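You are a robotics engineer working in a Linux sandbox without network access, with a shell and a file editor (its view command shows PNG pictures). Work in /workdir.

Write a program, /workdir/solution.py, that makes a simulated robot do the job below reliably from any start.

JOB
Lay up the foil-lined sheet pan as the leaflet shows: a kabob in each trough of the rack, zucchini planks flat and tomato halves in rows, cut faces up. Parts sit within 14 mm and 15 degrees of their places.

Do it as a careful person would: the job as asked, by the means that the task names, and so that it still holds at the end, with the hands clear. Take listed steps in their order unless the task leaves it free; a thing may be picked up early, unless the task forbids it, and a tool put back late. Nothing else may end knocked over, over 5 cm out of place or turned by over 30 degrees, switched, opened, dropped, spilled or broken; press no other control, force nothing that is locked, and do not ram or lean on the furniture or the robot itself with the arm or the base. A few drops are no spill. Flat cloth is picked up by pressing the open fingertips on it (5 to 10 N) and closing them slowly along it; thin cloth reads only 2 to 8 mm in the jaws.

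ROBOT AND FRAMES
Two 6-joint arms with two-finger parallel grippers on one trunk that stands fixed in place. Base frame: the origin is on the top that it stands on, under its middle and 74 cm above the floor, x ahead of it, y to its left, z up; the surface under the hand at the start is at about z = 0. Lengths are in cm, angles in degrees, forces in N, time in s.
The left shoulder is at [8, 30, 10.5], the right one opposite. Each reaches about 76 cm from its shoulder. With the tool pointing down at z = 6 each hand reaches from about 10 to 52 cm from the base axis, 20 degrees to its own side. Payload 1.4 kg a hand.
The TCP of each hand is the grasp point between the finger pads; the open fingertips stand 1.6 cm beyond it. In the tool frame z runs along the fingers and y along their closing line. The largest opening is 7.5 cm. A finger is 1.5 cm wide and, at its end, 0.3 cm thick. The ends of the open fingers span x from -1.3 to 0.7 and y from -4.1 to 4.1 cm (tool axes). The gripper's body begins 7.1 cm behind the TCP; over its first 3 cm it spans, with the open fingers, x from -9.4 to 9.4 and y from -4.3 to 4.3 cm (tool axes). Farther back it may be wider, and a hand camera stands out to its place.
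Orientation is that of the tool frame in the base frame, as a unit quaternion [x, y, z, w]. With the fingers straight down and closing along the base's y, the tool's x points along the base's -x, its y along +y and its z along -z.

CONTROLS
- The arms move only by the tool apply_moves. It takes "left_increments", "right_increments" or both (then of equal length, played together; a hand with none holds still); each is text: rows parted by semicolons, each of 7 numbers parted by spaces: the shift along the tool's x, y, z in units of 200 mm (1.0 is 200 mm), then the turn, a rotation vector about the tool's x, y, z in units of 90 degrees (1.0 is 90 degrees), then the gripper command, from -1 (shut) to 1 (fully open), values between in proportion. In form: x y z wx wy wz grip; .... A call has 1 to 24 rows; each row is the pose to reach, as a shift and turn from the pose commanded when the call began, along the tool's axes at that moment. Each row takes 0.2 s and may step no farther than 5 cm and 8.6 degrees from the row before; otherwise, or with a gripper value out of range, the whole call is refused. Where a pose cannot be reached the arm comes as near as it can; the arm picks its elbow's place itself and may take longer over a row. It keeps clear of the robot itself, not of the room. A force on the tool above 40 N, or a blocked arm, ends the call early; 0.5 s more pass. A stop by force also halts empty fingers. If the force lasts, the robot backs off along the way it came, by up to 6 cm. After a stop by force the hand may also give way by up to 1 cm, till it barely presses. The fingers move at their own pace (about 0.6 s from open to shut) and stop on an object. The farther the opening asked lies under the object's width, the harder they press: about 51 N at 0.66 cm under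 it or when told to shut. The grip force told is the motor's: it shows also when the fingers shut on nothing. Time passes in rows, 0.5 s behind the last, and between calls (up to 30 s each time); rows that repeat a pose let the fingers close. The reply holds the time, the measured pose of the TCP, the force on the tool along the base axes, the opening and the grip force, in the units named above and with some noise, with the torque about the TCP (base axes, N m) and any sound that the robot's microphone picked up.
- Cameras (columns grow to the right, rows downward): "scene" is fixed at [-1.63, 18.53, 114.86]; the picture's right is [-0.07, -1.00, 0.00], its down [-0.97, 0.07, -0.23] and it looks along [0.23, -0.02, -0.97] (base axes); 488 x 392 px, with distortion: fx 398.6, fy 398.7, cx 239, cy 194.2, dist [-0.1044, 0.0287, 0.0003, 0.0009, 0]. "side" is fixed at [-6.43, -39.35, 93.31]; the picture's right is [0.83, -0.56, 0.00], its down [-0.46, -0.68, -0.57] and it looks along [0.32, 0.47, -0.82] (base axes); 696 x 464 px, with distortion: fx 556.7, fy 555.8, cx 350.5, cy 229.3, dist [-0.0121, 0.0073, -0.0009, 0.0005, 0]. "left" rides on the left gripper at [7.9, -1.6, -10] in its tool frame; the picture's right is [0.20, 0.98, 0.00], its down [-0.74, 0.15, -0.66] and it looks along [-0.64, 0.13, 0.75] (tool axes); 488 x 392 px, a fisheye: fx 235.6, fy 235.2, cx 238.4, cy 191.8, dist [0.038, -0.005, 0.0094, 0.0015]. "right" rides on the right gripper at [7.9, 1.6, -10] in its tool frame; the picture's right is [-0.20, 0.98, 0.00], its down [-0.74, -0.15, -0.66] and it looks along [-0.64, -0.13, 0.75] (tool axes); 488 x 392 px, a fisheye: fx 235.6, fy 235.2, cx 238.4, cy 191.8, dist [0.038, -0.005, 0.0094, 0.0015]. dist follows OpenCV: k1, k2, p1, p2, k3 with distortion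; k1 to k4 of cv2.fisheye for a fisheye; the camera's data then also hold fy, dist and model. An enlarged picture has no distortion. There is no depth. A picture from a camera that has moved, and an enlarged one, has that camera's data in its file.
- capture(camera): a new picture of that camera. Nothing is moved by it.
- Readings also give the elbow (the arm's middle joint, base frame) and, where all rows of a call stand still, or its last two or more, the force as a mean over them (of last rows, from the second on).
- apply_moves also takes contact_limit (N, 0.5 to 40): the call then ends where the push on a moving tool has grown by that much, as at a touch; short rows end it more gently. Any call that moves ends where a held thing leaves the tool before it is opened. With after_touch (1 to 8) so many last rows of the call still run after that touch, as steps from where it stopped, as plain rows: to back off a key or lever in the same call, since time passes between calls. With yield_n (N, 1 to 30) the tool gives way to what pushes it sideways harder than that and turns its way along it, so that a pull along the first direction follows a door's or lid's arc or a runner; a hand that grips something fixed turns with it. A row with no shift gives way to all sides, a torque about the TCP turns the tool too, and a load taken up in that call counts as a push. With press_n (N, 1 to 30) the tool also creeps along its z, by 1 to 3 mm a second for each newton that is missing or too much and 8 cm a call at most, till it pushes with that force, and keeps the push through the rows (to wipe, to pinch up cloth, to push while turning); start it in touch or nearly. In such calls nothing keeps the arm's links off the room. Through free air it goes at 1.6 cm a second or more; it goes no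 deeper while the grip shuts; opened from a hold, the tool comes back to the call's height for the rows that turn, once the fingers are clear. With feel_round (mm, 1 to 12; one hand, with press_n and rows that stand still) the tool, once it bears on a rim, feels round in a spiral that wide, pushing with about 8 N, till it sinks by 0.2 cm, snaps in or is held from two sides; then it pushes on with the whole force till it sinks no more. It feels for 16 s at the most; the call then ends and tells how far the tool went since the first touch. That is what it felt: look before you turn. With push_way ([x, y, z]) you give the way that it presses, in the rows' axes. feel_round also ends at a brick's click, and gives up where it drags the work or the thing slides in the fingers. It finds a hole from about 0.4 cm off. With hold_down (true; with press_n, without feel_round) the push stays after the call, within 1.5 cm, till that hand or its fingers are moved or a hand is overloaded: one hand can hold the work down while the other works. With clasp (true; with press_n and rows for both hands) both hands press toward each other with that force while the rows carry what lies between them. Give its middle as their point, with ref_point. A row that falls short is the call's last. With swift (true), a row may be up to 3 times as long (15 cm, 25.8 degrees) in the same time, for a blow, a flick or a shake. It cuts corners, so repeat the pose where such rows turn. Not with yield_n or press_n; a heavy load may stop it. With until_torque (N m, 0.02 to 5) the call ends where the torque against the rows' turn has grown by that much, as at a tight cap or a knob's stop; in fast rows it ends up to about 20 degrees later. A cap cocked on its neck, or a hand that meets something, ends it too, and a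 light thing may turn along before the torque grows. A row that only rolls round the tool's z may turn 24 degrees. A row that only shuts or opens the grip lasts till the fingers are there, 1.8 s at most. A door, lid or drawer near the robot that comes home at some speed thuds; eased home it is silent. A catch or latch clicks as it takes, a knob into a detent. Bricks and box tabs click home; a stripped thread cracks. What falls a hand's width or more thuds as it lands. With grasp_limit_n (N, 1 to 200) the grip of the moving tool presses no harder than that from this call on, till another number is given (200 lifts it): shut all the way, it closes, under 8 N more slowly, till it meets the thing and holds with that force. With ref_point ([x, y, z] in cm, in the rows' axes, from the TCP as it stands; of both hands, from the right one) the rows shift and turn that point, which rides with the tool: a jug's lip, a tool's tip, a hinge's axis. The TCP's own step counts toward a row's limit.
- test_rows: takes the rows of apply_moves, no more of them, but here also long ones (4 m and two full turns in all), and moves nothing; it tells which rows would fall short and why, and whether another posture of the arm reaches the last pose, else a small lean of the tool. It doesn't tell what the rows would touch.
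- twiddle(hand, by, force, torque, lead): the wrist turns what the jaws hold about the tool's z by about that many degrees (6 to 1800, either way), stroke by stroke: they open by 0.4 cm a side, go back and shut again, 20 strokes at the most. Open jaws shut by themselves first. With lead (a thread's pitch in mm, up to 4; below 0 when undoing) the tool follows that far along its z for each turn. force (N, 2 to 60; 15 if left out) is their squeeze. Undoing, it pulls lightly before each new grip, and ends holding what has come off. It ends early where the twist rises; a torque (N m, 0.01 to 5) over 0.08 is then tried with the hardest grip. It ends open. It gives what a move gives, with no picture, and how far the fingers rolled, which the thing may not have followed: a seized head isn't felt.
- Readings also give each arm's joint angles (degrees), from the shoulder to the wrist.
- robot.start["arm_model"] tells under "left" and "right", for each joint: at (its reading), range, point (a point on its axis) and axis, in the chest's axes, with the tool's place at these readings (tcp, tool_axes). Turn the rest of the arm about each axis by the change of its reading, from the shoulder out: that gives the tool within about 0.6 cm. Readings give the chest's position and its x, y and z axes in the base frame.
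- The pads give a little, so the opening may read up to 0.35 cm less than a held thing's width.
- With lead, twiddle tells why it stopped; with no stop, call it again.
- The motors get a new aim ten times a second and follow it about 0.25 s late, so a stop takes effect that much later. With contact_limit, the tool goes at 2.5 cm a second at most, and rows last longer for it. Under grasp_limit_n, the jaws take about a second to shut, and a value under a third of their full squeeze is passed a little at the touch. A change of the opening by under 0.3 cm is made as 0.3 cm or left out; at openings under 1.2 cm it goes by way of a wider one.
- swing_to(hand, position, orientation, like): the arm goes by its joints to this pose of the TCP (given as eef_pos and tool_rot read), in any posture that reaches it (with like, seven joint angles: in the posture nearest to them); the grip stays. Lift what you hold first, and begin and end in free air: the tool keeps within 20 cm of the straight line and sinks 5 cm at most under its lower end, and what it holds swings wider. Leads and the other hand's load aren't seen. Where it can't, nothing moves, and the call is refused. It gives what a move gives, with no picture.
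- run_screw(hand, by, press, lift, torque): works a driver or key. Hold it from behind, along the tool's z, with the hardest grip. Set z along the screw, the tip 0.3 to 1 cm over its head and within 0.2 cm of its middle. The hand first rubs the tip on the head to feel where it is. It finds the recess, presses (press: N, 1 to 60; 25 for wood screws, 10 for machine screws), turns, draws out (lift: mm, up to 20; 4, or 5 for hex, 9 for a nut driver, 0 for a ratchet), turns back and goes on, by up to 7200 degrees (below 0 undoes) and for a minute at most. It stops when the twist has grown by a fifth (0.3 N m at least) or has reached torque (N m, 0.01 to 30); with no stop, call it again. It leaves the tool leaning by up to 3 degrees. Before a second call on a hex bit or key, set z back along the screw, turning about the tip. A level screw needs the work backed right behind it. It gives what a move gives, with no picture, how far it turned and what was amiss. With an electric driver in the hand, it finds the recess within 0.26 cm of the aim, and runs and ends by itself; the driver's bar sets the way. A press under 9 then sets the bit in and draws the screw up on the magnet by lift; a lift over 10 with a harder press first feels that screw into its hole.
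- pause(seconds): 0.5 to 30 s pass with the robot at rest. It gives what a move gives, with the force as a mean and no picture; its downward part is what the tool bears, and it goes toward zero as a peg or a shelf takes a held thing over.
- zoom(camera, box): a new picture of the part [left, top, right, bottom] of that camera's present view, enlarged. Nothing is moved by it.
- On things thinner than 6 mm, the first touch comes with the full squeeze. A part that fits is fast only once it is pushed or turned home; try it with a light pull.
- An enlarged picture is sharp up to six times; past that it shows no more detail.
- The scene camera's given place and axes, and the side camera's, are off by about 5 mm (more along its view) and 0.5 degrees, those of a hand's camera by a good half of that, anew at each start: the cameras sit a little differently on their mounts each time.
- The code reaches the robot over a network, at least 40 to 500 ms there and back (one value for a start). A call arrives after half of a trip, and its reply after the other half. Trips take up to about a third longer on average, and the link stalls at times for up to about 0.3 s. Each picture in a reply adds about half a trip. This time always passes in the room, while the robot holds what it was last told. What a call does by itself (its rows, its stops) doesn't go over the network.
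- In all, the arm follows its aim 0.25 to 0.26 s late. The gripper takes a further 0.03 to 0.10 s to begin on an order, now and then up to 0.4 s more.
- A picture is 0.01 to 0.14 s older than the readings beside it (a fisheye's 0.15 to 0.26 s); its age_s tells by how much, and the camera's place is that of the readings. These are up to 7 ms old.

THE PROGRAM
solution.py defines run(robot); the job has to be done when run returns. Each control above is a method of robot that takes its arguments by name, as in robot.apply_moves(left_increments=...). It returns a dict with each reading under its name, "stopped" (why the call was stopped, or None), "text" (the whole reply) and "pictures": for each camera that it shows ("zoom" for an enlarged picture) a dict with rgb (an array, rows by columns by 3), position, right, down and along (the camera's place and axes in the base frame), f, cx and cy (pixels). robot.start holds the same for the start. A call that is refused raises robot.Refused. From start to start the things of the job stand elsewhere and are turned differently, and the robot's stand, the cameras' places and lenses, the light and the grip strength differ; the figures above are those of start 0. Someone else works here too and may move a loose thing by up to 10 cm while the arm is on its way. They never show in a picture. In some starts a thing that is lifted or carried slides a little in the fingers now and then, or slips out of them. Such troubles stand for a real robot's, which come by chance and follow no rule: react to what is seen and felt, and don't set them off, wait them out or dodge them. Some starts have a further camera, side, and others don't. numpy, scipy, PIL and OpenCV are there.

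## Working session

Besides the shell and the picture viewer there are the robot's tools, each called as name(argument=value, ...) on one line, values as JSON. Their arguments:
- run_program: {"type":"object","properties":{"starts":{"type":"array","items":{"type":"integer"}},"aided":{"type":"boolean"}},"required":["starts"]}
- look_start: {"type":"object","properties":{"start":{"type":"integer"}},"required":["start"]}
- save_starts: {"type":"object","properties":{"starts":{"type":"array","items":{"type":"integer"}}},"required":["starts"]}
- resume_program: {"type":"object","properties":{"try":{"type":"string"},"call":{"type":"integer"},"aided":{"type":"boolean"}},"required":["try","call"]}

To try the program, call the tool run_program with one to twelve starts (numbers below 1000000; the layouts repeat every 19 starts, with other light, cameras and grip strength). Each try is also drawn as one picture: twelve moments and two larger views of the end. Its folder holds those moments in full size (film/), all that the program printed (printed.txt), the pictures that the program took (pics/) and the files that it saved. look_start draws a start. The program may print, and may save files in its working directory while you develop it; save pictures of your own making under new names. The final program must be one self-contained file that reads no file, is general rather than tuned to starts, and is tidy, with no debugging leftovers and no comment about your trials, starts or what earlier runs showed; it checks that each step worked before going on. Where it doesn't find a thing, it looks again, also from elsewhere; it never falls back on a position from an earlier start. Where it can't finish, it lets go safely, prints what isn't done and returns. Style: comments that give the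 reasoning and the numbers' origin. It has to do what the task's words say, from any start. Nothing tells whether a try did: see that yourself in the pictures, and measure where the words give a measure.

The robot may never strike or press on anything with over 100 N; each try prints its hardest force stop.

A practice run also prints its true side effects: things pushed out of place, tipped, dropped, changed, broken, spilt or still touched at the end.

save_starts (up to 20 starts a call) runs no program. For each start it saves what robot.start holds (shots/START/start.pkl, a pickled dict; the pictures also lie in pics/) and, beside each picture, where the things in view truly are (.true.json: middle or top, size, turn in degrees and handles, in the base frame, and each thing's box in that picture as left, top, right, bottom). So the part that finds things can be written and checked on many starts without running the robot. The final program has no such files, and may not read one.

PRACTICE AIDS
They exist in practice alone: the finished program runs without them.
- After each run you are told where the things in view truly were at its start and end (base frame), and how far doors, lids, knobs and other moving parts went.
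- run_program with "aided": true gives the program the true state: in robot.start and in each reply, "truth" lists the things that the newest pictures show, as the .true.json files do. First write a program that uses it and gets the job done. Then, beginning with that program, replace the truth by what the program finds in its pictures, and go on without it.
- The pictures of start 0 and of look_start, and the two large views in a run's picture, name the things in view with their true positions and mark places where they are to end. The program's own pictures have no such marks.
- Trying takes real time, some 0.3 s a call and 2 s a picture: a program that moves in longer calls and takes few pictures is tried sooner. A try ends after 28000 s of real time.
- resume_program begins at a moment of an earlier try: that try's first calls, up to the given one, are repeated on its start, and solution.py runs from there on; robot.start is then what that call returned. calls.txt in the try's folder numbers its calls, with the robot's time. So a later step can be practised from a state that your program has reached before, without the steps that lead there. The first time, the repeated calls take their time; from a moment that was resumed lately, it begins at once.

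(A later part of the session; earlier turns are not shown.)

View /workdir/runs/089_start2029/film.png

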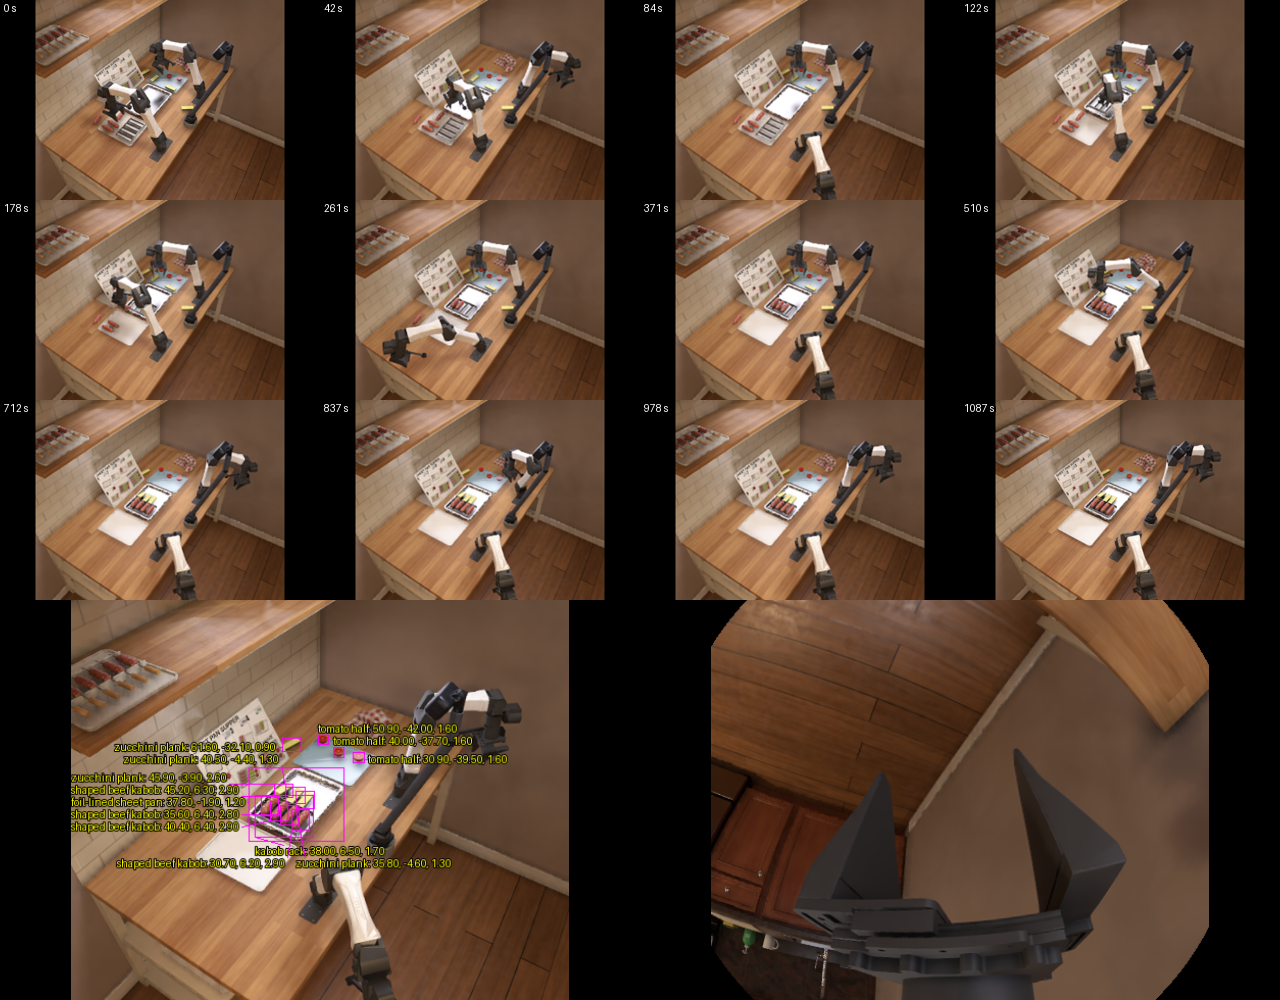

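```bash
cd /workdir && cat src/p6*.py
```

```text
# ---------------------------------------------------------------- the job

# Places in the pan's frame (x away from the robot, y to the left), measured off the leaflet's
# drawing "from above". The kabobs' places are the rack's troughs.
PLACES = {'rack': [(0, 8.5)],
          'plank': [(x, -3.65) for x in (7.4, 2.47, -2.47, -7.4)],
          'tomato': [(x, -11.8) for x in (6.5, 0, -6.5)]}
COUNT = {'rack': 1, 'kabob': 4, 'plank': 4, 'tomato': 3}
# The grip's least opening and its force (N). Food dents from 7 N, and the jaws pass a low limit
# at the touch; an opening 0.6 cm under the width bounds that, and still lets a loss be felt.
SQUEEZE = {'rack': (2.6, 30), 'kabob': (2.5, 5), 'plank': (3.1, 5)}
TOUCH = 8           # N; well above what the joints' friction shows in a slow move
# Where the arms wait (see Hand.station). Stretched backwards, the right one as far as the wall lets
# it, they hide next to nothing even from a scene camera that stands far to one side.
WAITING = {'left': (138, 48, 13, 33), 'right': (140, 31, 12, 8)}
OTHER_PARKS = ((20, 36, 13, 12), (65, 18, 13, 4))       # for looking again: ahead, and spread to the sides
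ROUNDS = 60         # twelve moves do the job; the rest is for relays and mishaps


class Job:
    def __init__(self, robot):
        self.robot = robot
        self.hands = [Hand(robot, side) for side in ('left', 'right')]
        self.scene = View(robot.start['pictures']['scene'])
        self.things, self.towel = [], np.zeros((0, 3))
        self.expected = []                              # the things as they were before this survey
        self.moves = collections.Counter()              # made so far for each step
        self.failed = []                                # where the things lay whose moves went wrong
        self.refuted = np.zeros((0, 3))                 # where a close look did not find the thing
        self.close_view = None                          # that look, if it ended the last move
        self.hindered = None                            # the thing for which the last move made room

    def all(self, kind):
        return [thing for thing in self.things if thing.kind == kind]

    def last(self, kind):
        return [thing for thing in self.expected if thing.kind == kind]

    def others(self, thing):
        return [other for other in self.things if other is not thing]

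    def relief(self, without=None):
        return Relief(self.others(without), self.towel)

    def on_pan(self, thing):
        return any(pan.covers(thing.p) for pan in self.all('pan'))

    def mishaps(self, thing):
        return sum(norm(spot - thing.p) < 2 for spot in self.failed)

    # ---- looking

    def zoom(self, centre, half):
        """An enlarged scene picture of the counter round the centre."""
        uv = self.scene.project(np.c_[grid((-1, 1), (-1, 1)) * half + centre, np.full(4, 2.)])
        frame = np.array(self.scene.free.shape[::-1])
        size = frame * min((np.ptp(uv, axis=0) / frame).max(), 1)
        corner = np.clip((uv.min(0) + uv.max(0) - size) / 2, 0, frame - size)
        box = [int(value) for value in (*corner, *(corner + size))]
        return View(self.robot.zoom(camera='scene', box=box)['pictures']['zoom'])

    def overview(self, park=None):
        self.park_both(park)
        return [self.zoom((x, y), (24, 28)) for x in (14, 52) for y in (-36, 6, 48)]

    def survey(self):
        """Finds everything afresh."""
        views = self.overview()
        self.expected, self.things = self.things, []
        self.towel = self.note(views)
        if any(thing.quality < .55 and self.on_pan(thing) for thing in self.things):
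            self.note(self.overview(OTHER_PARKS[0]))    # from far to the right, a waiting elbow hides a corner
            self.park_both()
        if self.close_view is not None:
            self.note([self.close_view])
            self.close_view = None

    def credible(self, thing):
        """Food rates 0.6 to 0.9, less if it is partly hidden or glares. The towel's red checks rate
        up to 0.3 from afar and 0.5 from near by."""
        if (norm(np.vstack([self.towel, self.refuted])[:, :2] - thing.p[:2]) < 2).any():
            return thing.quality > .6
        expected = any(norm(other.p - thing.p) < 1.2 for other in self.last(thing.kind))
        return thing.quality > (.25 if expected else .4)

    def note(self, views):
        """Adds what the views show and is not known yet. Returns the points that the towel covers."""
        if not self.all('pan'):
            self.things = find_trays(views)
            for old, new in zip(self.last('pan'), self.all('pan')):
                motion = np.r_[new.p - old.p, turn_vector(new.R @ old.R.T)]        # a moved pan takes its load along
                self.expected = [thing.moved(motion, old.p) if old.covers(thing.p) else thing
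                                 for thing in self.expected]
            # A shelf may hide the leaflet from the scene camera; it is then kept as a hand saw it.
            in_sight = [card for pan in self.all('pan') for card in find_leaflet(views, pan, .8)]
            self.things += in_sight or self.last('leaflet')
        for expected in [] if self.all('rack') else self.last('rack') + [None]:
            # A close picture of where the rack should be, or else of wherever it seems to be.
            rough = expected or find_rack(views, self.things, Chart(.2, (0, -24), (64, 76)), range(0, 180, 3))[0]
            close = self.zoom(rough.p[:2], (15, 15))
            rack, match = find_rack([close], self.things, Chart(.08, rough.p[:2] - 16, rough.p[:2] + 16),
                                    rough.yaw + np.arange(-4, 4.1, .8), expected)
            dbg_rack(self, close, rack, match, self.things)                                    #D
            if match > (1.4 if expected else 1.1):
                self.things.append(rack)
                break
        known = [thing for thing in self.things if thing.kind in FOOD]
        food, towel = find_food(views, self.things, self.credible)
        by_hand = norm(views[0].P - self.scene.P) > 1
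        for thing in food:
            # A thing may have been half hidden and misjudged; a much better sighting wins. But where
            # it lies on the pan is best told by the camera that placed the pan.
            rivals = [other for other in known if other.covers(thing.p) or thing.covers(other.p)]
            if all(thing.quality > other.quality + .2
                   and not (by_hand and other.kind == thing.kind and self.on_pan(other)) for other in rivals):
                self.things = [other for other in self.things if other not in rivals] + [thing]
        dbg_survey(self, views)                                                                #D
        return towel

    def pan_moved(self):
        """Whether the scene camera shows the pan elsewhere now. An arm may hide a good part of it."""
        pan = self.all('pan')[0]
        found = find_trays([self.zoom(pan.p[:2], (24, 28))])
        log('  pan check', [np.round(thing.p - pan.p, 1) for thing in found if thing.kind == 'pan'])  #D
        return any(thing.kind == 'pan' and norm(thing.p - pan.p) > .8 for thing in found)

    def other_views(self):
        """Views from elsewhere: with the arms parked differently, then from each hand all round it."""
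        for park in OTHER_PARKS:
            yield self.overview(park)
        for hand, other in (self.hands, self.hands[::-1]):
            self.park(other)
            for azimuth, (radius, yaw) in itertools.product((-70, -25, 20, 65), ((20, -80), (30, 0))):
                if self.look_from(hand, *hand.station(azimuth, radius, 18, 20, yaw)):
                    view = hand.picture()
                    hand.locate(view, self.things)
                    yield [hand.in_room(view)]

    def search(self, kind):
        """Yields at once, and then, with the arms parked, whenever looking on brings up more of the kind."""
        yield
        log('SEARCH', kind)                                                                    #D
        for views in self.other_views():
            before = set(self.all(kind))
            self.note(views)
            if set(self.all(kind)) - before:
                self.park_both()
                yield
        self.park_both()

    # ---- moving

    def travel(self, hand, p, R, relief, load=None):
        """Through the air to the pose; with a load it goes slowly."""
        poses = route(hand, hand.pose(), (p, R), relief, hand.width, load)
        if poses is None:
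            raise Stopped('there is no clear way')
        hand.follow(poses[1:-1:2] + poses[-1:] if load is None else poses, 3.8 if load is None else 2.2)

    def look_from(self, hand, p, R):
        """Takes the empty hand there, if it can."""
        relief = self.relief()
        if relief.body_room(hand.side, p, R).min() < 1:
            return False
        try:
            self.travel(hand, p, R, relief)
        except Stopped:
            return False
        return True

    def park(self, hand, park=None):
        """Takes the hand out of the scene camera's way. If that fails, it only hides a little more."""
        station = hand.station(*(park or WAITING[hand.side]))
        with contextlib.suppress(Stopped):
            if norm(hand.pose()[0] - station[0]) > 3 and not self.look_from(hand, *station):
                p, R = hand.pose()                      # from a tight spot, the way out is backwards
                hand.follow([(p + back(R, 4), R)], 1.)
                self.travel(hand, *station, self.relief())
            if hand.grip < 1:
                hand.jaws(OPEN)                         # after a grip, the jaws are exact again only from here

    def park_both(self, park=None):
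        for hand in self.hands:
            self.park(hand, park)

    def calibrate(self):
        """Each hand looks at its platter and the pan from a few sides, to learn the arm's errors."""
        pan, views = self.all('pan')[0], []
        for hand in self.hands:
            foot = FOOT_AXIS[hand.side]
            platter = min(self.all('platter') or [pan], key=lambda thing: norm(thing.p - foot))
            between = (platter.p + pan.p) / 2
            for centre, yaw, tilt in ((platter.p, 0, 0), (platter.p, 70, 10), (between, 0, 20), (between, -70, 0)):
                away = (centre - foot)[:2]
                p = np.r_[foot[:2] + away * np.clip(norm(away), 24, 38) / norm(away), 10]
                if self.look_from(hand, p, tool_axes(heading(away) + yaw, tilt)):
                    view = hand.picture()
                    hand.locate(view, self.things)
                    views.append(hand.in_room(view))
            self.park(hand)
        if not self.all('leaflet'):
            self.things += find_leaflet(views, pan, .5)

    def approach(self, thing, grasp):
        """Brings the hand to 0.7 cm short of the grasp. Returns the thing and the grasp's pose as
        the hand's camera has corrected them."""
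        hand, kind = grasp.hand, thing.kind
        hand.jaws(grasp.opening)
        self.travel(hand, grasp.p + back(grasp.R, HOVER), grasp.R, self.relief())
        view = hand.picture()
        hand.locate(view, self.things)
        view = hand.in_room(view)
        slack = spread([.2, .2, .1], [1, 1, 1.5]) if kind == 'rack' else spread([.5, .5, .15], [1.5, 1.5, 5])
        if thing.R[2, 2] < .9999:                       # on an edge, its height and tilt are only guessed
            slack = slack + spread([0, 0, .25], [3, 3, 0])
        motion = best_fit(view, [thing], thing.p, slack, 4)[0]
        seen = thing.moved(motion, thing.p)
        support = view.support(seen)[0]
        dbg_seen(hand, view, seen, motion, support)                                            #D
        # A long thing keeps half of its outline when it is shifted lengthwise. What was surveyed
        # here twice is just hard to see.
        if support < (.32 if self.mishaps(thing) else .5):
            self.close_view = view
            if support < .2:
                self.refuted = np.vstack([self.refuted, thing.p])
            raise Stopped('it is not where it was seen')
        swing = about(2, 0 if kind == 'tomato' else np.degrees(motion[5]))
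        p, R = seen.p + swing @ (grasp.p - thing.p), swing @ grasp.R
        hand.arrive(p + back(R, HOVER - 1), R, .2, 1.5)
        hand.arrive(p + back(R, .7), R, .2, 1., contact_limit=TOUCH)
        dbg_force(hand, p + back(R, .7))                                                       #D
        return seen, p, R

    def nudge(self, plan):
        """Pushes the thing along with the fingertips. Should it jam, they stop before they dent it."""
        hand = plan.take.hand
        _, p, R = self.approach(plan.thing, plan.take)
        hand.arrive(p, R, .12, .5, contact_limit=TOUCH)
        dbg_force(hand, p)                                                                     #D
        hand.follow([(p + plan.put.p - plan.take.p, R)], .3, contact_limit=5)
        dbg_force(hand, plan.put.p)                                                            #D
        hand.distrust(plan.take.p, plan.take.R)         # if it did not help, another push is tried next
        self.things = self.others(plan.thing) + [plan.place]
        self.let_go(hand)

    def take(self, thing, grasp):
        """Picks the thing up. Returns its pose in the tool's frame."""
        hand, kind = grasp.hand, thing.kind
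        seen, p, R = self.approach(thing, grasp)
        hand.arrive(p, R, .12, .5, contact_limit=TOUCH)
        dbg_force(hand, p)                                                                     #D
        if kind == 'tomato':
            hand.creep(GRIPS[kind][0], self.mishaps(thing) < 3)
        else:
            hand.jaws(*SQUEEZE[kind])
        log('shut', hand.width, hand.force)                                                    #D
        if not hand.holds():
            raise Stopped('the jaws closed on nothing')
        p, R = hand.pose()
        held = seen.moved(np.r_[np.zeros(5), np.radians(grasp.skew)], p + R[:, 2]).seen_from(p, R)
        held.p[1] = -grasp.style.across                 # the jaws centre it
        hand.follow([(p + LIFT * UP, R), (p + LIFT * UP + back(R, HOVER - LIFT), R)], 1.)
        return self.inspect(hand, held)[0]

    def inspect(self, hand, held):
        """How the thing lies in the fingers now, and the view with the thing masked out."""
        if not hand.holds():
            raise Stopped('it slipped out of the fingers')
        view = hand.picture()
        guess, pads = Thing(held.kind, held.p + hand.finger_shift(), held.R), hand.finger_shift() + [0, 0, .7]
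        slack = spread([.3, .15, .2], [3, 3, 1]) if held.kind == 'rack' else spread([.5, .12, .3], [5, 8, 3])
        motion = best_fit(view, [guess], pads, slack, 6)[0]
        seen = guess.moved(motion, pads)
        support = view.support(seen)[0]
        dbg_seen(hand, view, seen, motion, support)                                            #D
        if support > .4:
            held = Thing(held.kind, seen.p - hand.finger_shift(), seen.R)
        return held, view.masked(seen.hull())

    def put(self, thing, held, grasp, place):
        """Carries the held thing to the place and lets it go there."""
        hand, relief = grasp.hand, self.relief(thing)
        p, R = release_pose(held, grasp, place, relief)
        self.travel(hand, p + HOVER * UP, R, relief, held)
        if not self.mishaps(thing) and self.pan_moved():
            raise Stopped('the pan has been moved')
        held, view = self.inspect(hand, held)
        hand.locate(view, self.others(thing))
        p, R = release_pose(held, grasp, place, relief)
        hand.arrive(p + (HOVER - .5) * UP, R, .2, 1.5)
        hand.arrive(p + .7 * UP, R, .2, 1., contact_limit=TOUCH)
        dbg_force(hand, p + .7 * UP)                                                           #D
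        with contextlib.suppress(Stopped):              # a touch this low is the seat itself
            hand.arrive(p, R, .12, .5, contact_limit=TOUCH)
        dbg_force(hand, p)                                                                     #D
        self.things = self.others(thing) + [place]
        self.let_go(hand)

    def let_go(self, hand):
        """Opens just enough not to touch the neighbours, and draws back along the fingers."""
        hand.jaws(hand.width + .7)
        log('opened', hand.width)                                                              #D
        p, R = hand.pose()
        hand.follow([(p + back(R, max(7 - p[2], 1)), R)], 1.2)

    def carry_out(self, plan):
        """Makes the move. After a mishap the hand ends empty and clear, ready for a new survey."""
        hand, held = plan.take.hand, None
        try:
            if plan.take.style is None:
                return self.nudge(plan)
            held = self.take(plan.thing, plan.take)
            self.put(plan.thing, held, plan.put, plan.place)
        except Stopped as reason:
            print(f'The {plan.thing.kind} needs another try: {reason}.')
            self.failed.append(plan.thing.p)
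            hand.distrust(plan.take.p, plan.take.R)
            if held is not None and hand.holds():
                hand.distrust(plan.put.p, plan.put.R)
                with contextlib.suppress(Stopped):      # back where it came from
                    return self.put(plan.thing, held, plan.take, plan.thing)
            with contextlib.suppress(Stopped):
                if hand.holds():                        # or at least down onto whatever is below
                    p, R = hand.pose()
                    hand.follow([(np.r_[p[:2], plan.take.p[2]], R)], .5, contact_limit=4)
            with contextlib.suppress(Stopped):
                self.let_go(hand)

    # ---- deciding

    def places(self, kind):
        pan = self.all('pan')[0]
        if kind == 'kabob':
            rack = self.all('rack')[0]
            spots = sorted((rack.p + y * rack.R[:, 1] for y in ROWS), key=lambda p: -p[0])
            return [rest([pan, rack], kind, p[:2], rack.yaw) for p in spots]
        return [rest([pan], kind, (pan.p + pan.R @ [x, y, 0])[:2], pan.yaw + 90) for x, y in PLACES[kind]]

    def state(self, kind):
        """The step's empty places, far ones first, and its things that are not in place.

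        While a step is in hand, its things must lie well within the 1.4 cm and 15 degrees that
        are allowed. Later on, or after some tries, only what is near those limits is mended.
        """
        gone_on = any(self.moves[later] for later in STEPS[STEPS.index(kind) + 1:])
        fussy = self.moves[kind] < COUNT[kind] + 5 and not gone_on
        shift, degrees = ((.6, 3) if fussy else (1.1, 6)) if kind == 'rack' else ((.8, 9) if fussy else (1.15, 12))

        def fits(thing, place):
            return (norm((thing.p - place.p)[:2]) < shift
                    and (kind == 'tomato' or abs(wrap(thing.yaw - place.yaw, 180)) < degrees))

        places, things = self.places(kind), self.all(kind)
        return ([place for place in places if not any(fits(thing, place) for thing in things)],
                [thing for thing in things if not any(fits(thing, place) for place in places)])

    def lost(self, kind, places):
        """Whether a thing that lay on one of the places is nowhere to be seen now. Glare may hide
        it, so it has to be found before anything is put there."""
        gone = [old for old in self.last(kind) if all(norm(old.p - new.p) > 2 for new in self.all(kind))]
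        return len(self.all(kind)) < COUNT[kind] and any(crowding(gone, place, 0) for place in places)

    def ways(self, plan):
        """A few poses of the move's way to the thing, and of its way on; None where there is no clear one."""
        hand, take, put = plan.take.hand, plan.take, plan.put
        above = take.p + back(take.R, HOVER), take.R
        there = route(hand, hand.pose(), above, self.relief(), take.opening)
        onward = there and route(hand, above, (put.p + HOVER * UP, put.R), self.relief(plan.thing), take.opening,
                                 plan.thing.seen_from(take.p, take.R))
        # A little lower than planned, since the close look will still shift the grasp.
        return (there and [*thinned(there, 10), (take.p - .3 * UP, take.R)],
                onward and [above, *thinned(onward, 10), (put.p, put.R)])

    def choose(self, make_plans, *arguments):
        """The best plan that has a clear way and that the robot would follow, or else nearly.

        A grasp that fails these tests is dearer from then on, so planning anew brings up other ones.
        """
        nearly = None
        for _ in range(30):
            options = cheapest_first(make_plans(*arguments))[:6]
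            if not options:
                break
            for plan in options:
                hand, opening = plan.take.hand, plan.take.opening + .8
                there, onward = self.ways(plan)
                if onward and hand.would_reach(there + onward, opening):
                    return plan
                faulty = plan.put if there and hand.would_reach(there, opening) else plan.take
                log('  doubtful', plan.thing.p, np.array(plan.take.style), np.array(tool_angles(faulty.R)), faulty is plan.put, plan.cost, bool(there), bool(onward))  #D
                hand.distrust(faulty.p, faulty.R)
                if onward:
                    nearly = nearly or plan
                    break
        return nearly

    def deliveries(self, loose, empty):
        """Plans that bring a loose thing towards an empty place."""
        for thing in loose:
            things = self.others(thing)
            free = [place for place in empty if not crowding(things, place, .2)]
            if free and not (thing.kind == 'rack' and crowding(things, thing, .1)):
                # Filling from the far side, the hand never has to pass over what it has laid.
                place = min(free, key=lambda place: norm(place.p - thing.p))
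                place = place if norm(place.p - thing.p) < 4 else free[0]
                ground = self.hands, things, self.relief(thing), thing
                options = plans(*ground, place)[:12]
                # A thin plank slips from an awkward grip. A kabob is easier to hold, and rolls when pushed.
                pushable = thing.kind == 'plank' or thing.kind == 'kabob' and (self.mishaps(thing) or not options)
                if pushable and all(plan.take.cost > 2 for plan in options):
                    options += nudges(*ground)
                for plan in options:
                    yield plan._replace(cost=plan.cost + norm(thing.p - place.p) / 10)

    def removals(self, hindrances, spots, margin):
        """Plans that put one of the hindrances aside, clear of the spots."""
        for thing in hindrances:
            yield from plans(self.hands, self.others(thing), self.relief(thing), thing, None,
                             lambda aside: not crowding(spots, aside, margin + 1))[:4]

    def plan_step(self, empty, loose):
        """The next move of a step: a thing to an empty place, or else a hindrance out of its way."""
        plan = self.choose(self.deliveries, loose, empty)
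        for margin, thing in itertools.product((.2, 1.5, 4., 12.), loose):
            if plan is not None:
                break
            spots = [thing] + empty
            near = {other for spot in spots for other in crowding(self.others(thing), spot, margin)
                    if other.kind in FOOD}
            cleared = copy.copy(self)
            cleared.things = [other for other in self.things if other not in near]
            if near and cleared.choose(cleared.deliveries, [thing], empty):
                self.hindered = thing
                plan = self.choose(self.removals, near, spots, margin)
        return plan

    def next_move(self):
        """The next move in the leaflet's order. None if all is done, or nothing more can be."""
        hindered, self.hindered = self.hindered, None
        if hindered is not None and self.all('rack'):   # it goes first, or its hindrance would come back
            empty, loose = self.state(hindered.kind)
            loose = [thing for thing in loose if norm(thing.p - hindered.p) < 3]
            if empty and loose:
                return self.plan_step(empty, loose)
        for kind in STEPS:
            for _ in self.search(kind):
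                empty, loose = self.state(kind)
                if not empty:
                    break
                plan = None if self.lost(kind, empty) else self.plan_step(empty, loose)
                if plan is not None:
                    self.moves[kind] += 1
                    return plan
            else:
                return None
        return None

    def work(self):
        for number in range(ROUNDS + 1):
            self.survey()
            if not any(self.all('pan') for _ in self.search('pan')):
                return print('The pan is not to be seen.')
            if number == 0:
                self.calibrate()
                continue
            plan = self.next_move() if number < ROUNDS else None
            if plan is None:
                return
            log('MOVE', plan.thing.kind, plan.thing.p, plan.thing.yaw, '->', plan.place.p, plan.take.hand.side, np.array(plan.take.style), 'lean', tool_angles(plan.take.R)[2], 'skew', plan.take.skew, plan.take.opening, plan.take.cost, plan.put.cost)  #D
            self.carry_out(plan)

    def report(self):
        ready = self.all('pan') and self.all('rack')
        lacking = {kind: len(self.state(kind)[0]) if ready else COUNT[kind] for kind in STEPS}
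        if any(lacking.values()):
            print('Not in place: ' + ', '.join(f'{count} x {kind}' for kind, count in lacking.items() if count))
        else:
            print('The pan is laid up as the leaflet shows.')


def run(robot):
    job = Job(robot)
    job.work()
    job.report()
```

```bash
cd /workdir && cat rp.py; cat dev.py; cat mont.py; ls runs/089_start2029/pics | grep -E "right|left" | grep png | sort -n | tr '\n' ' '; grep -n -E "capture" runs/089_start2029/calls.txt | tr '\n' ' '
```

```text
# replay a survey of a final run from its saved pictures
from dev import *
import sys
def load_pic(path):
    d=json.load(open(path[:-4]+'.json'));d['rgb']=cv2.imread(path)[...,::-1].copy();return d
class FR:
    class Refused(Exception): pass
    def __init__(s,st): s.start=st;s.q=[]
    def test_rows(s,**k): return {}
    def zoom(s,**k): return {'pictures':{'zoom':load_pic(s.q[0])}}
def replay(run,n,J=None,shot=17):
    d=f'runs/{run}/pics/'
    if J is None:
        st=pickle.load(open(f'shots/{shot}/start.pkl','rb'));st['pictures']['scene']=load_pic(d+'000_scene.png')
        J=Job(FR(st))
        for h in J.hands: h.p,h.R=h.reading_for(*h.station(*WAITING[h.side]))
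    fs=[f for f in sorted(glob.glob(d+'*_zoom.png')) if int(os.path.basename(f)[:3])>=n]
    views=[load_view(f) for f in fs[:6]]
    J.robot.q=[fs[6]]
    J.expected,J.things=J.things,[]
    J.towel=J.note(views)
    print(n,' '.join('%s(%.1f %.1f %d q%.2f)'%(t.kind[:3],*t.p[:2],t.yaw,t.quality) for t in sorted(J.things,key=lambda t:t.kind)),'towel',len(J.towel))
    return J,views
def mosaic(J,views,name='m.png'):
    ch=Chart(.2)
    for v in views:
        for i,c in enumerate('bgr'): v.maps[c]=v.rgb[...,2-i].astype(np.float32)
    m=ch.mosaic(views,'bgr',2)[0];im=np.dstack([m[c] for c in 'bgr']).astype(np.uint8)
    im[tuple(ch.index(J.towel[::7]).T)]=(255,255,0)
    for t in J.things:
        P=t.outline(J.scene.P)[0];r=P-J.scene.P;P=J.scene.P+r*((2-J.scene.P[2])/r[:,2:])
        im[tuple(ch.index(P).T)]=(255,0,255) if t.kind not in FOOD else (0,0,0) if t.kind=='plank' else (255,255,255)
    cv2.imwrite(name,cv2.resize(im[::-1,::-1],None,fx=1.5,fy=1.5))
if __name__=='__main__':
    J=None
    for n in map(int,sys.argv[2:]): J,views=replay(sys.argv[1],n,J)
    mosaic(J,views)
import pickle,glob,os,time
import lib
from lib import *
from mont import mont
np.set_printoptions(suppress=True,linewidth=170,precision=2)
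def kind_of(n):
    for k in('tomato','plank','rack','kabob','platter','pan','leaflet','towel'):
        if k in n: return k
def true_things(T):
    out=[]
    for t in T:
        k=kind_of(t['name'])
        if k in(None,'towel'): continue
        R=about(2,t['yaw']);p=np.array(t['centre'],float)
        if k=='leaflet': R=about(2,t['yaw']+90);p=p-9*R[:,0];p[2]=0
        out.append(Thing(k,p,R))
    return out
def draw(view,things,im=None,col=(255,0,255)):
    im=view.rgb[...,::-1].copy() if im is None else im
    for t in things:
        for u in view.project(t.outline(view.P)[0]):
            if abs(u).max()<3000: cv2.circle(im,(int(u[0]*8),int(u[1]*8)),5,col,-1,cv2.LINE_AA,3)
    return im
import json
def load_view(path):
    d=json.load(open(path[:-4]+'.json'));d['rgb']=cv2.imread(path)[...,::-1].copy();return View(d)
import sys,cv2,numpy as np
def mont(ims,cols,out,scale=1):
    ims=[cv2.imread(i) if isinstance(i,str) else i for i in ims]
    if scale!=1: ims=[cv2.resize(i,None,fx=scale,fy=scale,interpolation=cv2.INTER_CUBIC if scale>1 else cv2.INTER_AREA) for i in ims]
    h=max(i.shape[0] for i in ims);w=max(i.shape[1] for i in ims)
    rows=(len(ims)+cols-1)//cols
    M=np.zeros((rows*h,cols*w,3),np.uint8)
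    for k,i in enumerate(ims):
        M[k//cols*h:k//cols*h+i.shape[0],k%cols*w:k%cols*w+i.shape[1]]=i
    cv2.imwrite(out,M)
if __name__=='__main__':
    mont(sys.argv[4:],int(sys.argv[1]),sys.argv[3],float(sys.argv[2]))
000_left.png 000_right.png 018_left.png 021_left.png 023_left.png 026_left.png 034_right.png 037_right.png 039_right.png 042_right.png 059_left.png 070_left.png 075_left.png 102_left.png 112_left.png 118_left.png 144_left.png 155_left.png 160_left.png 183_left.png 192_left.png 217_left.png 224_left.png 229_left.png 253_left.png 263_left.png 269_left.png 291_right.png 311_right.png 321_right.png 324_right.png 365_right.png 372_right.png 376_right.png 415_right.png 422_right.png 425_right.png 463_right.png 497_right.png 530_left.png 585_left.png 611_left.png 613_left.png 615_left.png 617_left.png 619_left.png 621_left.png 623_left.png 625_left.png 14:14 32.5 s capture 16:16 36.9 s capture 18:18 41.8 s capture 20:20 46.4 s capture 25:25 66.2 s capture 27:27 70.6 s capture 29:29 74.0 s capture 31:31 78.5 s capture 45:45 99.4 s capture 54:54 110.2 s capture 58:58 120.9 s capture 80:80 160.4 s capture 89:89 172.3 s capture 94:94 187.8 s capture 117:117 226.1 s capture 127:127 239.0 s capture 131:131 248.3 s capture 152:152 283.3 s capture 160:160 294.2 s capture 183:183 332.6 s capture 190:190 342.3 s capture 194:194 350.6 s capture 217:217 388.1 s capture 226:226 399.8 s capture 231:231 416.4 s capture 252:252 455.5 s capture 271:271 482.3 s capture 280:280 494.0 s capture 283:283 499.4 s capture 321:321 581.0 s capture 328:328 590.3 s capture 332:332 598.2 s capture 368:368 674.4 s capture 375:375 683.9 s capture 378:378 693.0 s capture 414:414 772.6 s capture 446:446 842.4 s capture 478:478 913.1 s capture 531:531 994.3 s capture 556:556 1040.9 s capture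 558:558 1046.3 s capture 560:560 1050.5 s capture 562:562 1055.8 s capture 564:564 1059.9 s capture 566:566 1065.2 s capture 568:568 1069.2 s capture 570:570 1074.6 s capture 
```

```bash
cd /workdir && cat src/p0*.py src/p1*.py src/p2*.py
```

```text
"""Lay up the sheet pan as its leaflet shows: rack, kabobs, zucchini planks, tomato halves.

The work goes in rounds. With both arms parked, the scene camera tells where everything lies; the
first part of the leaflet's order that is not yet in its place is then moved by one hand. A part
that was shifted by someone, slipped or landed badly is simply met again in the next round.

The arms' readings are off by millimetres and degrees, so each hand finds its true pose by fitting
the outlines of the surveyed things to its own picture, and learns its error as it goes.

Lengths are in cm. Angles are in degrees, except in rotation vectors (radians). All places are in
the base frame as the scene camera sees it.
"""
import collections
import contextlib
import copy
import functools
import itertools

import cv2
import numpy as np
from scipy.spatial.transform import Rotation

# ---------------------------------------------------------------- geometry

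UP = np.array([0., 0., 1.])


def turn(vector):
    return Rotation.from_rotvec(np.array(vector, float)).as_matrix()


def turn_vector(R):
    return Rotation.from_matrix(R).as_rotvec()


def about(axis, degrees):
    """Rotation about base axis 0, 1 or 2."""
    c, s = np.cos(np.radians(degrees)), np.sin(np.radians(degrees))
    i, j = (axis + 1) % 3, (axis + 2) % 3
    R = np.eye(3)
    R[i, i], R[i, j], R[j, i], R[j, j] = c, -s, s, c
    return R


def wrap(degrees, period=360):
    return (degrees + period / 2) % period - period / 2


def heading(vector):
    return np.degrees(np.arctan2(vector[1], vector[0]))


def norm(vectors):
    return np.linalg.norm(vectors, axis=-1)


def grid(*axes):
    return np.array(list(itertools.product(*axes)), float)


def ramp(value, low, high):
    return np.clip((value - low) / (high - low), 0, 1)


# ---------------------------------------------------------------- the things

def ring(radius, z):
    a = np.radians(np.arange(0, 360, 15))
    return np.c_[radius * np.cos(a), radius * np.sin(a), np.full(len(a), z)]


def rounded(a, b, radius, z):
    return np.array([[sx * (a - radius + radius * np.cos(t)), sy * (b - radius + radius * np.sin(t)), z]
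                     for sx in (1, -1) for sy in (1, -1) for t in np.radians([0, 30, 60, 90])])


# Convex hulls about each thing's middle, as measured in close pictures. x runs along a kabob or a
# plank, and across the short side of the pan and the platters.
HULL = {
    'tomato': np.vstack([ring(r, 1.15 - d) for d, r in ((0, 2.4), (.7, 2.35), (1.4, 2.), (2., 1.5), (2.3, 1.))]),
    'plank': np.array([[x + .12 * y * s * k, y * s * k, .9 - d] for s in (1, -1)
                       for d, k in ((0, 1), (.6, .97), (1.2, .83), (1.8, .55))
                       for x, y in ((-4.43, 1.75), (0, 1.83), (4.43, 1.75))]),
    'kabob': np.vstack([ring(r, s * x)[:, ::-1] for s in (1, -1)
                        for x, r in ((0, 1.55), (3, 1.5), (4.1, 1.25), (4.8, .8), (5.2, .15))]),
    'rack': grid((-6.2, 6.2), (-9.4, 9.4), (-1.3, 1.3)),
    'platter': np.vstack([rounded(11.5, 14.5, 1.8, .6), rounded(11.5, 14.5, 1.8, .4), rounded(10.7, 13.7, 1.5, -.6)]),
    'pan': np.vstack([rounded(12.3, 17.2, 1.8, 1.), rounded(10.5, 15.3, 1.5, -1.2)]),
    # A folded card, about the middle of its front foot; x points to the wall behind it.
    'leaflet': np.array([[x, y, z] for x, z in ((0, 0), (15.3, 26.5), (19.3, 0)) for y in (-21, 21)]),
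}
HULL['face'] = HULL['plank'][HULL['plank'][:, 2] > .8] * [1, .95, 1]       # a plank's cut face, within the peel
HALF_HEIGHT = {kind: -points[:, 2].min() for kind, points in HULL.items()}
COLOUR = {'tomato': 'red', 'kabob': 'red', 'plank': 'green', 'face': 'flesh',
          'rack': 'sharp', 'fingers': 'sharp', 'pan': 'foil', 'platter': 'pale', 'leaflet': 'pale'}
FOOD = ('kabob', 'plank', 'tomato')
STEPS = ('rack', *FOOD)         # in the leaflet's order

# The rack is four open half-pipes along its x between two end plates.
ROWS = np.array([7.08, 2.36, -2.36, -7.08])
RIM_HALF, RIM_Z, TROUGH_Z = 1.45, .25, -.35

# The points on which each thing may rest.
UNDERSIDE = {
    'tomato': HULL['tomato'][48:],
    'plank': np.vstack([grid(np.linspace(-4.3, 4.3, 21), (-y, y), [z]) for y, z in ((1, -.9), (1.5, -.3))]),
    'kabob': np.array([[x, 0, np.interp(abs(x), (2.5, 4.1, 4.8), (-1.55, -1.25, -.8))]
                       for x in np.linspace(-4.8, 4.8, 25)]),
    'rack': np.vstack([grid((-6.1, 6.1), np.linspace(-9.4, 9.4, 41), [-1.3]),
                       grid(np.linspace(-5.5, 5.5, 21), ROWS, [-.6])]),
}
# Half sizes, heights of floor and rim, and from how far inside the edge to how far the wall slopes.
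TRAYS = {'platter': (11.5, 14.5, .4, 1.2, (.7, 1.6)), 'pan': (12.3, 17.2, .4, 2.4, (1.2, 2.))}

# A finger's two edges as its hand's camera sees them, from the tip up, with the jaws wide open
# (tool axes; traced in that camera's picture).
FINGER_EDGES = np.array([[[-.37, 3.75, 1.54], [-1.49, 3.75, .34], [-2.43, 3.75, -.96], [-3.15, 3.75, -2.36]],
                         [[.53, 4.11, 1.54], [.53, 4.31, .34], [.53, 4.56, -.96], [.53, 5.13, -2.36]]])

# Things that are found by straight edges: the ends of each edge, and the points to look at per edge.
LINES = {
    'rack': (np.array([[[-5.4, y + s * RIM_HALF, RIM_Z], [5.4, y + s * RIM_HALF, RIM_Z]] for y in ROWS for s in (1, -1)]
                      + [[[s * 6.05, -9.4, 1.3], [s * 6.05, 9.4, 1.3]] for s in (1, -1)]), 10),
    'fingers': (np.array([edge[i:i + 2] * [1, s, 1] for edge in FINGER_EDGES for i in range(3) for s in (1, -1)]), 4),
}


class Thing:
    def __init__(self, kind, p, R):
        self.kind, self.p, self.R = kind, np.array(p, float), R
        self.quality = 1.                               # how well a picture bore it out

    @property
    def yaw(self):
        return heading(self.R[:, 0])

    def hull(self):
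        return HULL[self.kind] @ self.R.T + self.p

    def local(self, points):
        return (points - self.p) @ self.R

    def seen_from(self, p, R):
        """The thing in the frame that has this pose."""
        return Thing(self.kind, (self.p - p) @ R, R.T @ self.R)

    def covers(self, point):
        """Whether the point lies within 1 cm of the thing's box, seen from above."""
        return (np.abs(self.local(point)) < HULL[self.kind].max(0) + 1)[:2].all()

    def moved(self, motion, pivot):
        """The thing after a shift (motion[:3]) and a turn (motion[3:]) about the pivot."""
        Q = turn(motion[3:])
        return Thing(self.kind, pivot + motion[:3] + Q @ (self.p - pivot), Q @ self.R)

    def outline(self, eye):
        """Points on the edges that show from the eye, and the edges' directions, anticlockwise."""
        if self.kind in LINES:
            ends, count = LINES[self.kind]
            a, b = np.split(ends @ self.R.T + self.p, 2, axis=1)
            points = a + (b - a) * (np.arange(count)[:, None] + .5) / count
            along = np.broadcast_to((b - a) / norm(b - a)[..., None], points.shape)
            return points.reshape(-1, 3), along.reshape(-1, 3)
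        corners = self.hull()
        if self.kind in (*FOOD, 'face'):
            view, step = (self.p - eye) / norm(self.p - eye), .5
        else:
            view, step = -UP, 1.2
        u = np.cross(view, [.31, .72, .62])             # any direction that is not a line of sight
        u /= norm(u)
        rays = corners - eye
        flat = np.c_[rays @ u, rays @ np.cross(u, view)] / np.maximum(rays @ view, .4)[:, None]
        loop = corners[cv2.convexHull(flat.astype(np.float32), returnPoints=False)[:, 0]]
        loop = np.vstack([loop, loop[:1]])
        s = np.r_[0, np.cumsum(norm(np.diff(loop, axis=0)))]
        t = np.arange(step / 2, s[-1], step)
        behind, points, ahead = (np.stack([np.interp((t + d) % s[-1], s, loop[:, i]) for i in range(3)], 1)
                                 for d in (-.15, 0, .15))
        along = (ahead - behind) / norm(ahead - behind)[:, None]
        if self.kind == 'leaflet':                      # higher up, the pale wall is behind it
            return points[points[:, 2] < 5], along[points[:, 2] < 5]
        return points, along


# ---------------------------------------------------------------- pictures

COUNTER = grid(range(-4, 67, 5), range(-60, 71, 5), [0])       # surely on the counter's top


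def sample(image, uv):
    flat = uv.reshape(-1, uv.shape[-2], 2).astype(np.float32)
    return cv2.remap(image, flat[..., 0], flat[..., 1], cv2.INTER_LINEAR, borderValue=0).reshape(uv.shape[:-1])


def colour_maps(rgb, counter):
    """How red, how green and how pale (not wood) each pixel is, from 0 to 1, and its brightness.

    In logarithms of colour ratios, brightness drops out and a colour cast is a mere shift. Wood
    and all grey things lie on one line there, so the pixels that show the counter tell the shift.
    Meat lies 0.28 to one side of that line, tomato more, zucchini 0.26 to the other side; grey
    lies 0.45 along it from wood, and the blue platter 0.6.
    """
    smooth = cv2.GaussianBlur(rgb.astype(np.float32), (0, 0), .7)
    log = np.log(smooth + 8)
    u, v = log[..., 0] - log[..., 1], log[..., 2] - log[..., 1]
    across, along = .8 * u + .6 * v, .8 * v - .6 * u
    lit = (smooth.max(2) > 40) & (smooth.max(2) < 245) & (np.abs(across) < .18)
    wood = lit & counter & (along < -.33)
    if wood.mean() > .03:
        across, along = across - np.median(across[wood]), along - np.median(along[wood])
    elif lit.any():
        across, along = across - np.median(across[lit]), along + .53    # wood's usual place
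    light = np.log(rgb.astype(np.float32).mean(2) + 30)
    green = ramp(-across - .25 * np.maximum(along - .15, 0), .05, .2)
    # Glare washes a plank's colour out to a bright yellow; on the foil it is whiter (v above -0.08).
    yellow = ramp(-across, .03, .07) * ramp(-v, .06, .1) * (smooth[..., 1] > 170) * sheen(green, light)
    green = np.maximum(green, cv2.morphologyEx(yellow, cv2.MORPH_OPEN, np.ones((5, 5))))
    # A mirror image in the foil has its thing's hue but under a third of its strength. The cut face
    # is half as bright again as the rest of a plank.
    red = strongest(ramp(across, .07, .22), np.log(np.maximum(smooth[..., 0] - smooth[..., 1], 0) + 8), -1.2, -.6)
    flesh = strongest(green, cv2.GaussianBlur(light, (0, 0), .7), -.45, -.15)
    return {'red': red, 'green': green, 'flesh': flesh, 'pale': ramp(along, .08, .26),
            'light': light, 'glitter': glitter(light)}


def strongest(colour, strength, low, high):
    """The colour map, faded out where the strength is that far under the colour's best within 8 pixels."""
    best = cv2.dilate(strength * cv2.erode(np.float32(colour > .6), np.ones((3, 3))), np.ones((17, 17)))
    return colour * ramp(strength - best, low, high)


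def sheen(green, light):
    """Pixels between green ones that are brighter than these.

    Where the lamp mirrors in a plank's wet face, only the peel along its two sides stays green.
    A plank is up to 80 pixels wide.
    """
    def farther(mask):
        return cv2.distanceTransform((~mask).astype(np.uint8), cv2.DIST_L2, 5) > 40

    between = farther(farther(green > .6))
    return between & (light * cv2.blur(green, (81, 81)) > cv2.blur(green * light, (81, 81)))


def glitter(light):
    """How strongly the brightness changes in every direction at once, from 0 to 1.

    The foil mirrors the room's colours, but its crumpled rim always glitters (0.05 and more),
    while wood, platters and straight edges stay under 0.015.
    """
    dx, dy = cv2.Sobel(light, -1, 1, 0) / 8, cv2.Sobel(light, -1, 0, 1) / 8
    a, b, c = (cv2.GaussianBlur(product, (0, 0), 1.5) for product in (dx * dx, dx * dy, dy * dy))
    least = np.sqrt(np.maximum((a + c) / 2 - np.hypot((a - c) / 2, b), 0))
    return cv2.erode(ramp(least, .015, .05), np.ones((5, 5)))           # takes back the blur's spread


class View:
    """A picture with its camera: a zoom (no distortion), a fixed camera or a hand's fisheye."""

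    def __init__(self, picture):
        self.rgb = picture['rgb']
        self.P = np.array(picture['position'], float)
        u, _, v = np.linalg.svd(np.array([picture['right'], picture['down'], picture['along']], float).T)
        self.R = u @ v
        self.f = np.array([picture['f'], picture.get('fy', picture['f'])])
        self.c = np.array([picture['cx'], picture['cy']])
        self.fisheye = picture.get('model') == 'fisheye'
        self.dist = picture.get('dist')
        self.free = np.ones(self.rgb.shape[:2], np.float32)     # 0 where the hand itself is in the way
        self.maps = colour_maps(self.rgb, self.paint(COUNTER) > 0)
        # Foil is merely pale where it glares or is seen from near by. From afar, the blur makes
        # pale things seem about 2 pixels larger.
        pale = self.maps['pale'] if self.fisheye else cv2.erode(self.maps['pale'], np.ones((5, 5)))
        self.maps['foil'] = np.maximum(self.maps['glitter'], pale)

    def placed(self, P, R):
        view = copy.copy(self)
        view.P, view.R = P, R
        return view

    def project(self, points):
        q = (points - self.P) @ self.R
        k = self.dist
        if self.fisheye:
            r = norm(q[..., :2]) + 1e-9
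            t = np.minimum(np.arctan2(r, q[..., 2]), 1.5)       # far outside the picture anyway
            m = q[..., :2] * (t * np.polyval([*k[3::-1], 1], t * t) / r)[..., None]
        else:
            m = q[..., :2] / np.maximum(q[..., 2:], 1e-3)
            if k is not None:                           # the tangential terms are under 0.2 px
                m = m * np.polyval([k[4], k[1], k[0], 1], np.minimum((m * m).sum(-1), 1))[..., None]
        return m * self.f + self.c

    def margin(self, uv):
        """How many pixels inside the frame."""
        return np.minimum(uv, np.array(self.free.shape[::-1]) - 1 - uv).min(-1)

    def paint(self, points):
        """Mask of the convex hull of the points."""
        mask = np.zeros(self.free.shape, np.uint8)
        cv2.fillConvexPoly(mask, cv2.convexHull(np.round(self.project(points)).clip(-9e3, 9e3).astype(np.int32)), 1)
        return mask

    def masked(self, points):
        """The view without what the points' convex hull covers, and 3 pixels round it."""
        view = copy.copy(self)
        view.free = self.free * (1 - cv2.dilate(self.paint(points), np.ones((7, 7), np.uint8)))
        return view

    def edges(self, colour, points, along, reach):
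        """Looks across each outline point for its edge, about `reach` pixels to either side.

        Returns the outward normals, the edges' offsets in pixels, a belief from 0 to 1 in each,
        and which points can be seen at all.
        """
        uv = self.project(points)
        tangent = self.project(points + .05 * along) - uv
        tangent /= norm(tangent)[:, None] + 1e-9
        normal = np.c_[-tangent[:, 1], tangent[:, 0]]
        half, k = int(2.5 * reach) + 2, max(2, int(reach / 2))
        line = uv[:, None] + (np.arange(-half - k, half + k) + .5)[:, None] * normal[:, None]
        hidden = sample(self.free, line) < .99
        if colour == 'sharp':
            # Bare metal has no colour of its own: take any sudden change of brightness that
            # keeps on along the line, which the foil's crinkles do not.
            light = np.mean([sample(self.maps['light'], line + d * tangent[:, None]) for d in range(-6, 7, 2)], 0)
            change = np.abs(np.diff(light, axis=1))
            change = cv2.GaussianBlur(change, (3, 1), .8) - cv2.blur(change, (9, 1))
            step = ramp(change[:, k - 1:1 - k], 0, .06)
        else:
            total = np.cumsum(np.pad(sample(self.maps[colour], line), ((0, 0), (1, 0))), 1)
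            step = np.maximum(2 * total[:, k:-k] - total[:, :-2 * k] - total[:, 2 * k:], 0) / k
        blocked = np.cumsum(np.pad(hidden, ((0, 0), (1, 0))), 1)
        strength = (step * (blocked[:, 2 * k:] == blocked[:, :-2 * k])) ** 3
        offsets = np.arange(-half, half + 1)
        rated = strength * np.exp(-.5 * (offsets / reach) ** 2)
        peak = strength * (np.abs(offsets - offsets[rated.argmax(1)][:, None]) <= k)
        offset = (peak * offsets).sum(1) / (peak.sum(1) + 1e-9)
        best = rated.max(1)
        return normal, offset, best / (best + .03), ~hidden[:, half + k - 2:half + k + 2].any(1)

    def support(self, thing):
        """The share of the thing's visible outline that has an edge, and the share that is visible."""
        points, along = thing.outline(self.P)
        _, offset, belief, seen = self.edges(COLOUR[thing.kind], points, along, 2)
        return (belief * np.exp(-.5 * (offset / 2) ** 2))[seen].sum() / max(seen.sum(), 1), seen.mean()


def fit(view, things, pivot, cov, reaches, start=None):
    """The rigid motion of the things about the pivot that lays their outlines on the picture's edges.

    cov is what is known of the motion beforehand. The search narrows over `reaches` (pixels).
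    Returns the motion, the information that the picture gave on it, and a score for comparing fits.
    """
    motion = np.zeros(6) if start is None else start
    prior = np.linalg.inv(cov)
    for reach in reaches:
        rows, offsets, weights, score = [], [], [], 0
        for thing in things:
            colour = COLOUR[thing.kind]
            points, along = thing.moved(motion, pivot).outline(view.P)
            normal, offset, belief, seen = view.edges(colour, points, along, reach)
            uv = view.project(points)
            slope = np.stack([((view.project(points + .01 * d) - uv) * normal).sum(1) / .01 for d in np.eye(3)], 1)
            # Outlines are known to about 0.1 cm (food, rack) or 0.2 cm (foil, platters), and
            # neighbouring points share their errors, so each counts as a quarter.
            noise = np.hypot(max(1, reach / 2), norm(slope) * (.15 if colour in ('pale', 'foil') else .06))
            rows.append(np.c_[slope, np.cross(points - pivot - motion[:3], slope)] / noise[:, None])
            offsets.append(offset / noise)
            weights.append(belief * seen / 4)
            score += ((belief * np.exp(-.5 * (offset / noise / 1.3) ** 2) - .3) * seen).sum()
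        J, offsets, weights = np.vstack(rows), np.concatenate(offsets), np.concatenate(weights)
        step = np.zeros(6)
        for _ in range(4):                              # reweighting lets false edges drop out
            w = weights / (1 + (offsets - J @ step) ** 2)
            information = J.T @ (J * w[:, None])
            step = np.linalg.solve(information + prior, J.T @ (w * offsets) - prior @ motion)
        motion = motion + step
    return motion, information, score - motion @ prior @ motion


def spread(shift, degrees):
    """Covariance of a motion from its standard deviations."""
    return np.diag(np.r_[np.ones(3) * shift, np.radians(np.ones(3) * degrees)] ** 2)


def best_fit(view, things, pivot, cov, tries):
    """fit, begun from several guesses so that a neighbouring edge does not catch it."""
    guesses = np.random.default_rng(0).multivariate_normal(np.zeros(6), cov * .7, tries)
    guesses[0] = 0
    wide = np.sqrt(cov[:3, :3].trace() / 3) * view.f[0] / norm(pivot - view.P)
    reaches = np.geomspace(np.clip(1.3 * wide, 4, 14), 2.5, 5)
    rough = max((fit(view, things, pivot, cov, reaches, guess) for guess in guesses), key=lambda result: result[2])
    return fit(view, things, pivot, cov, (2, 2, 1.5), rough[0])
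```

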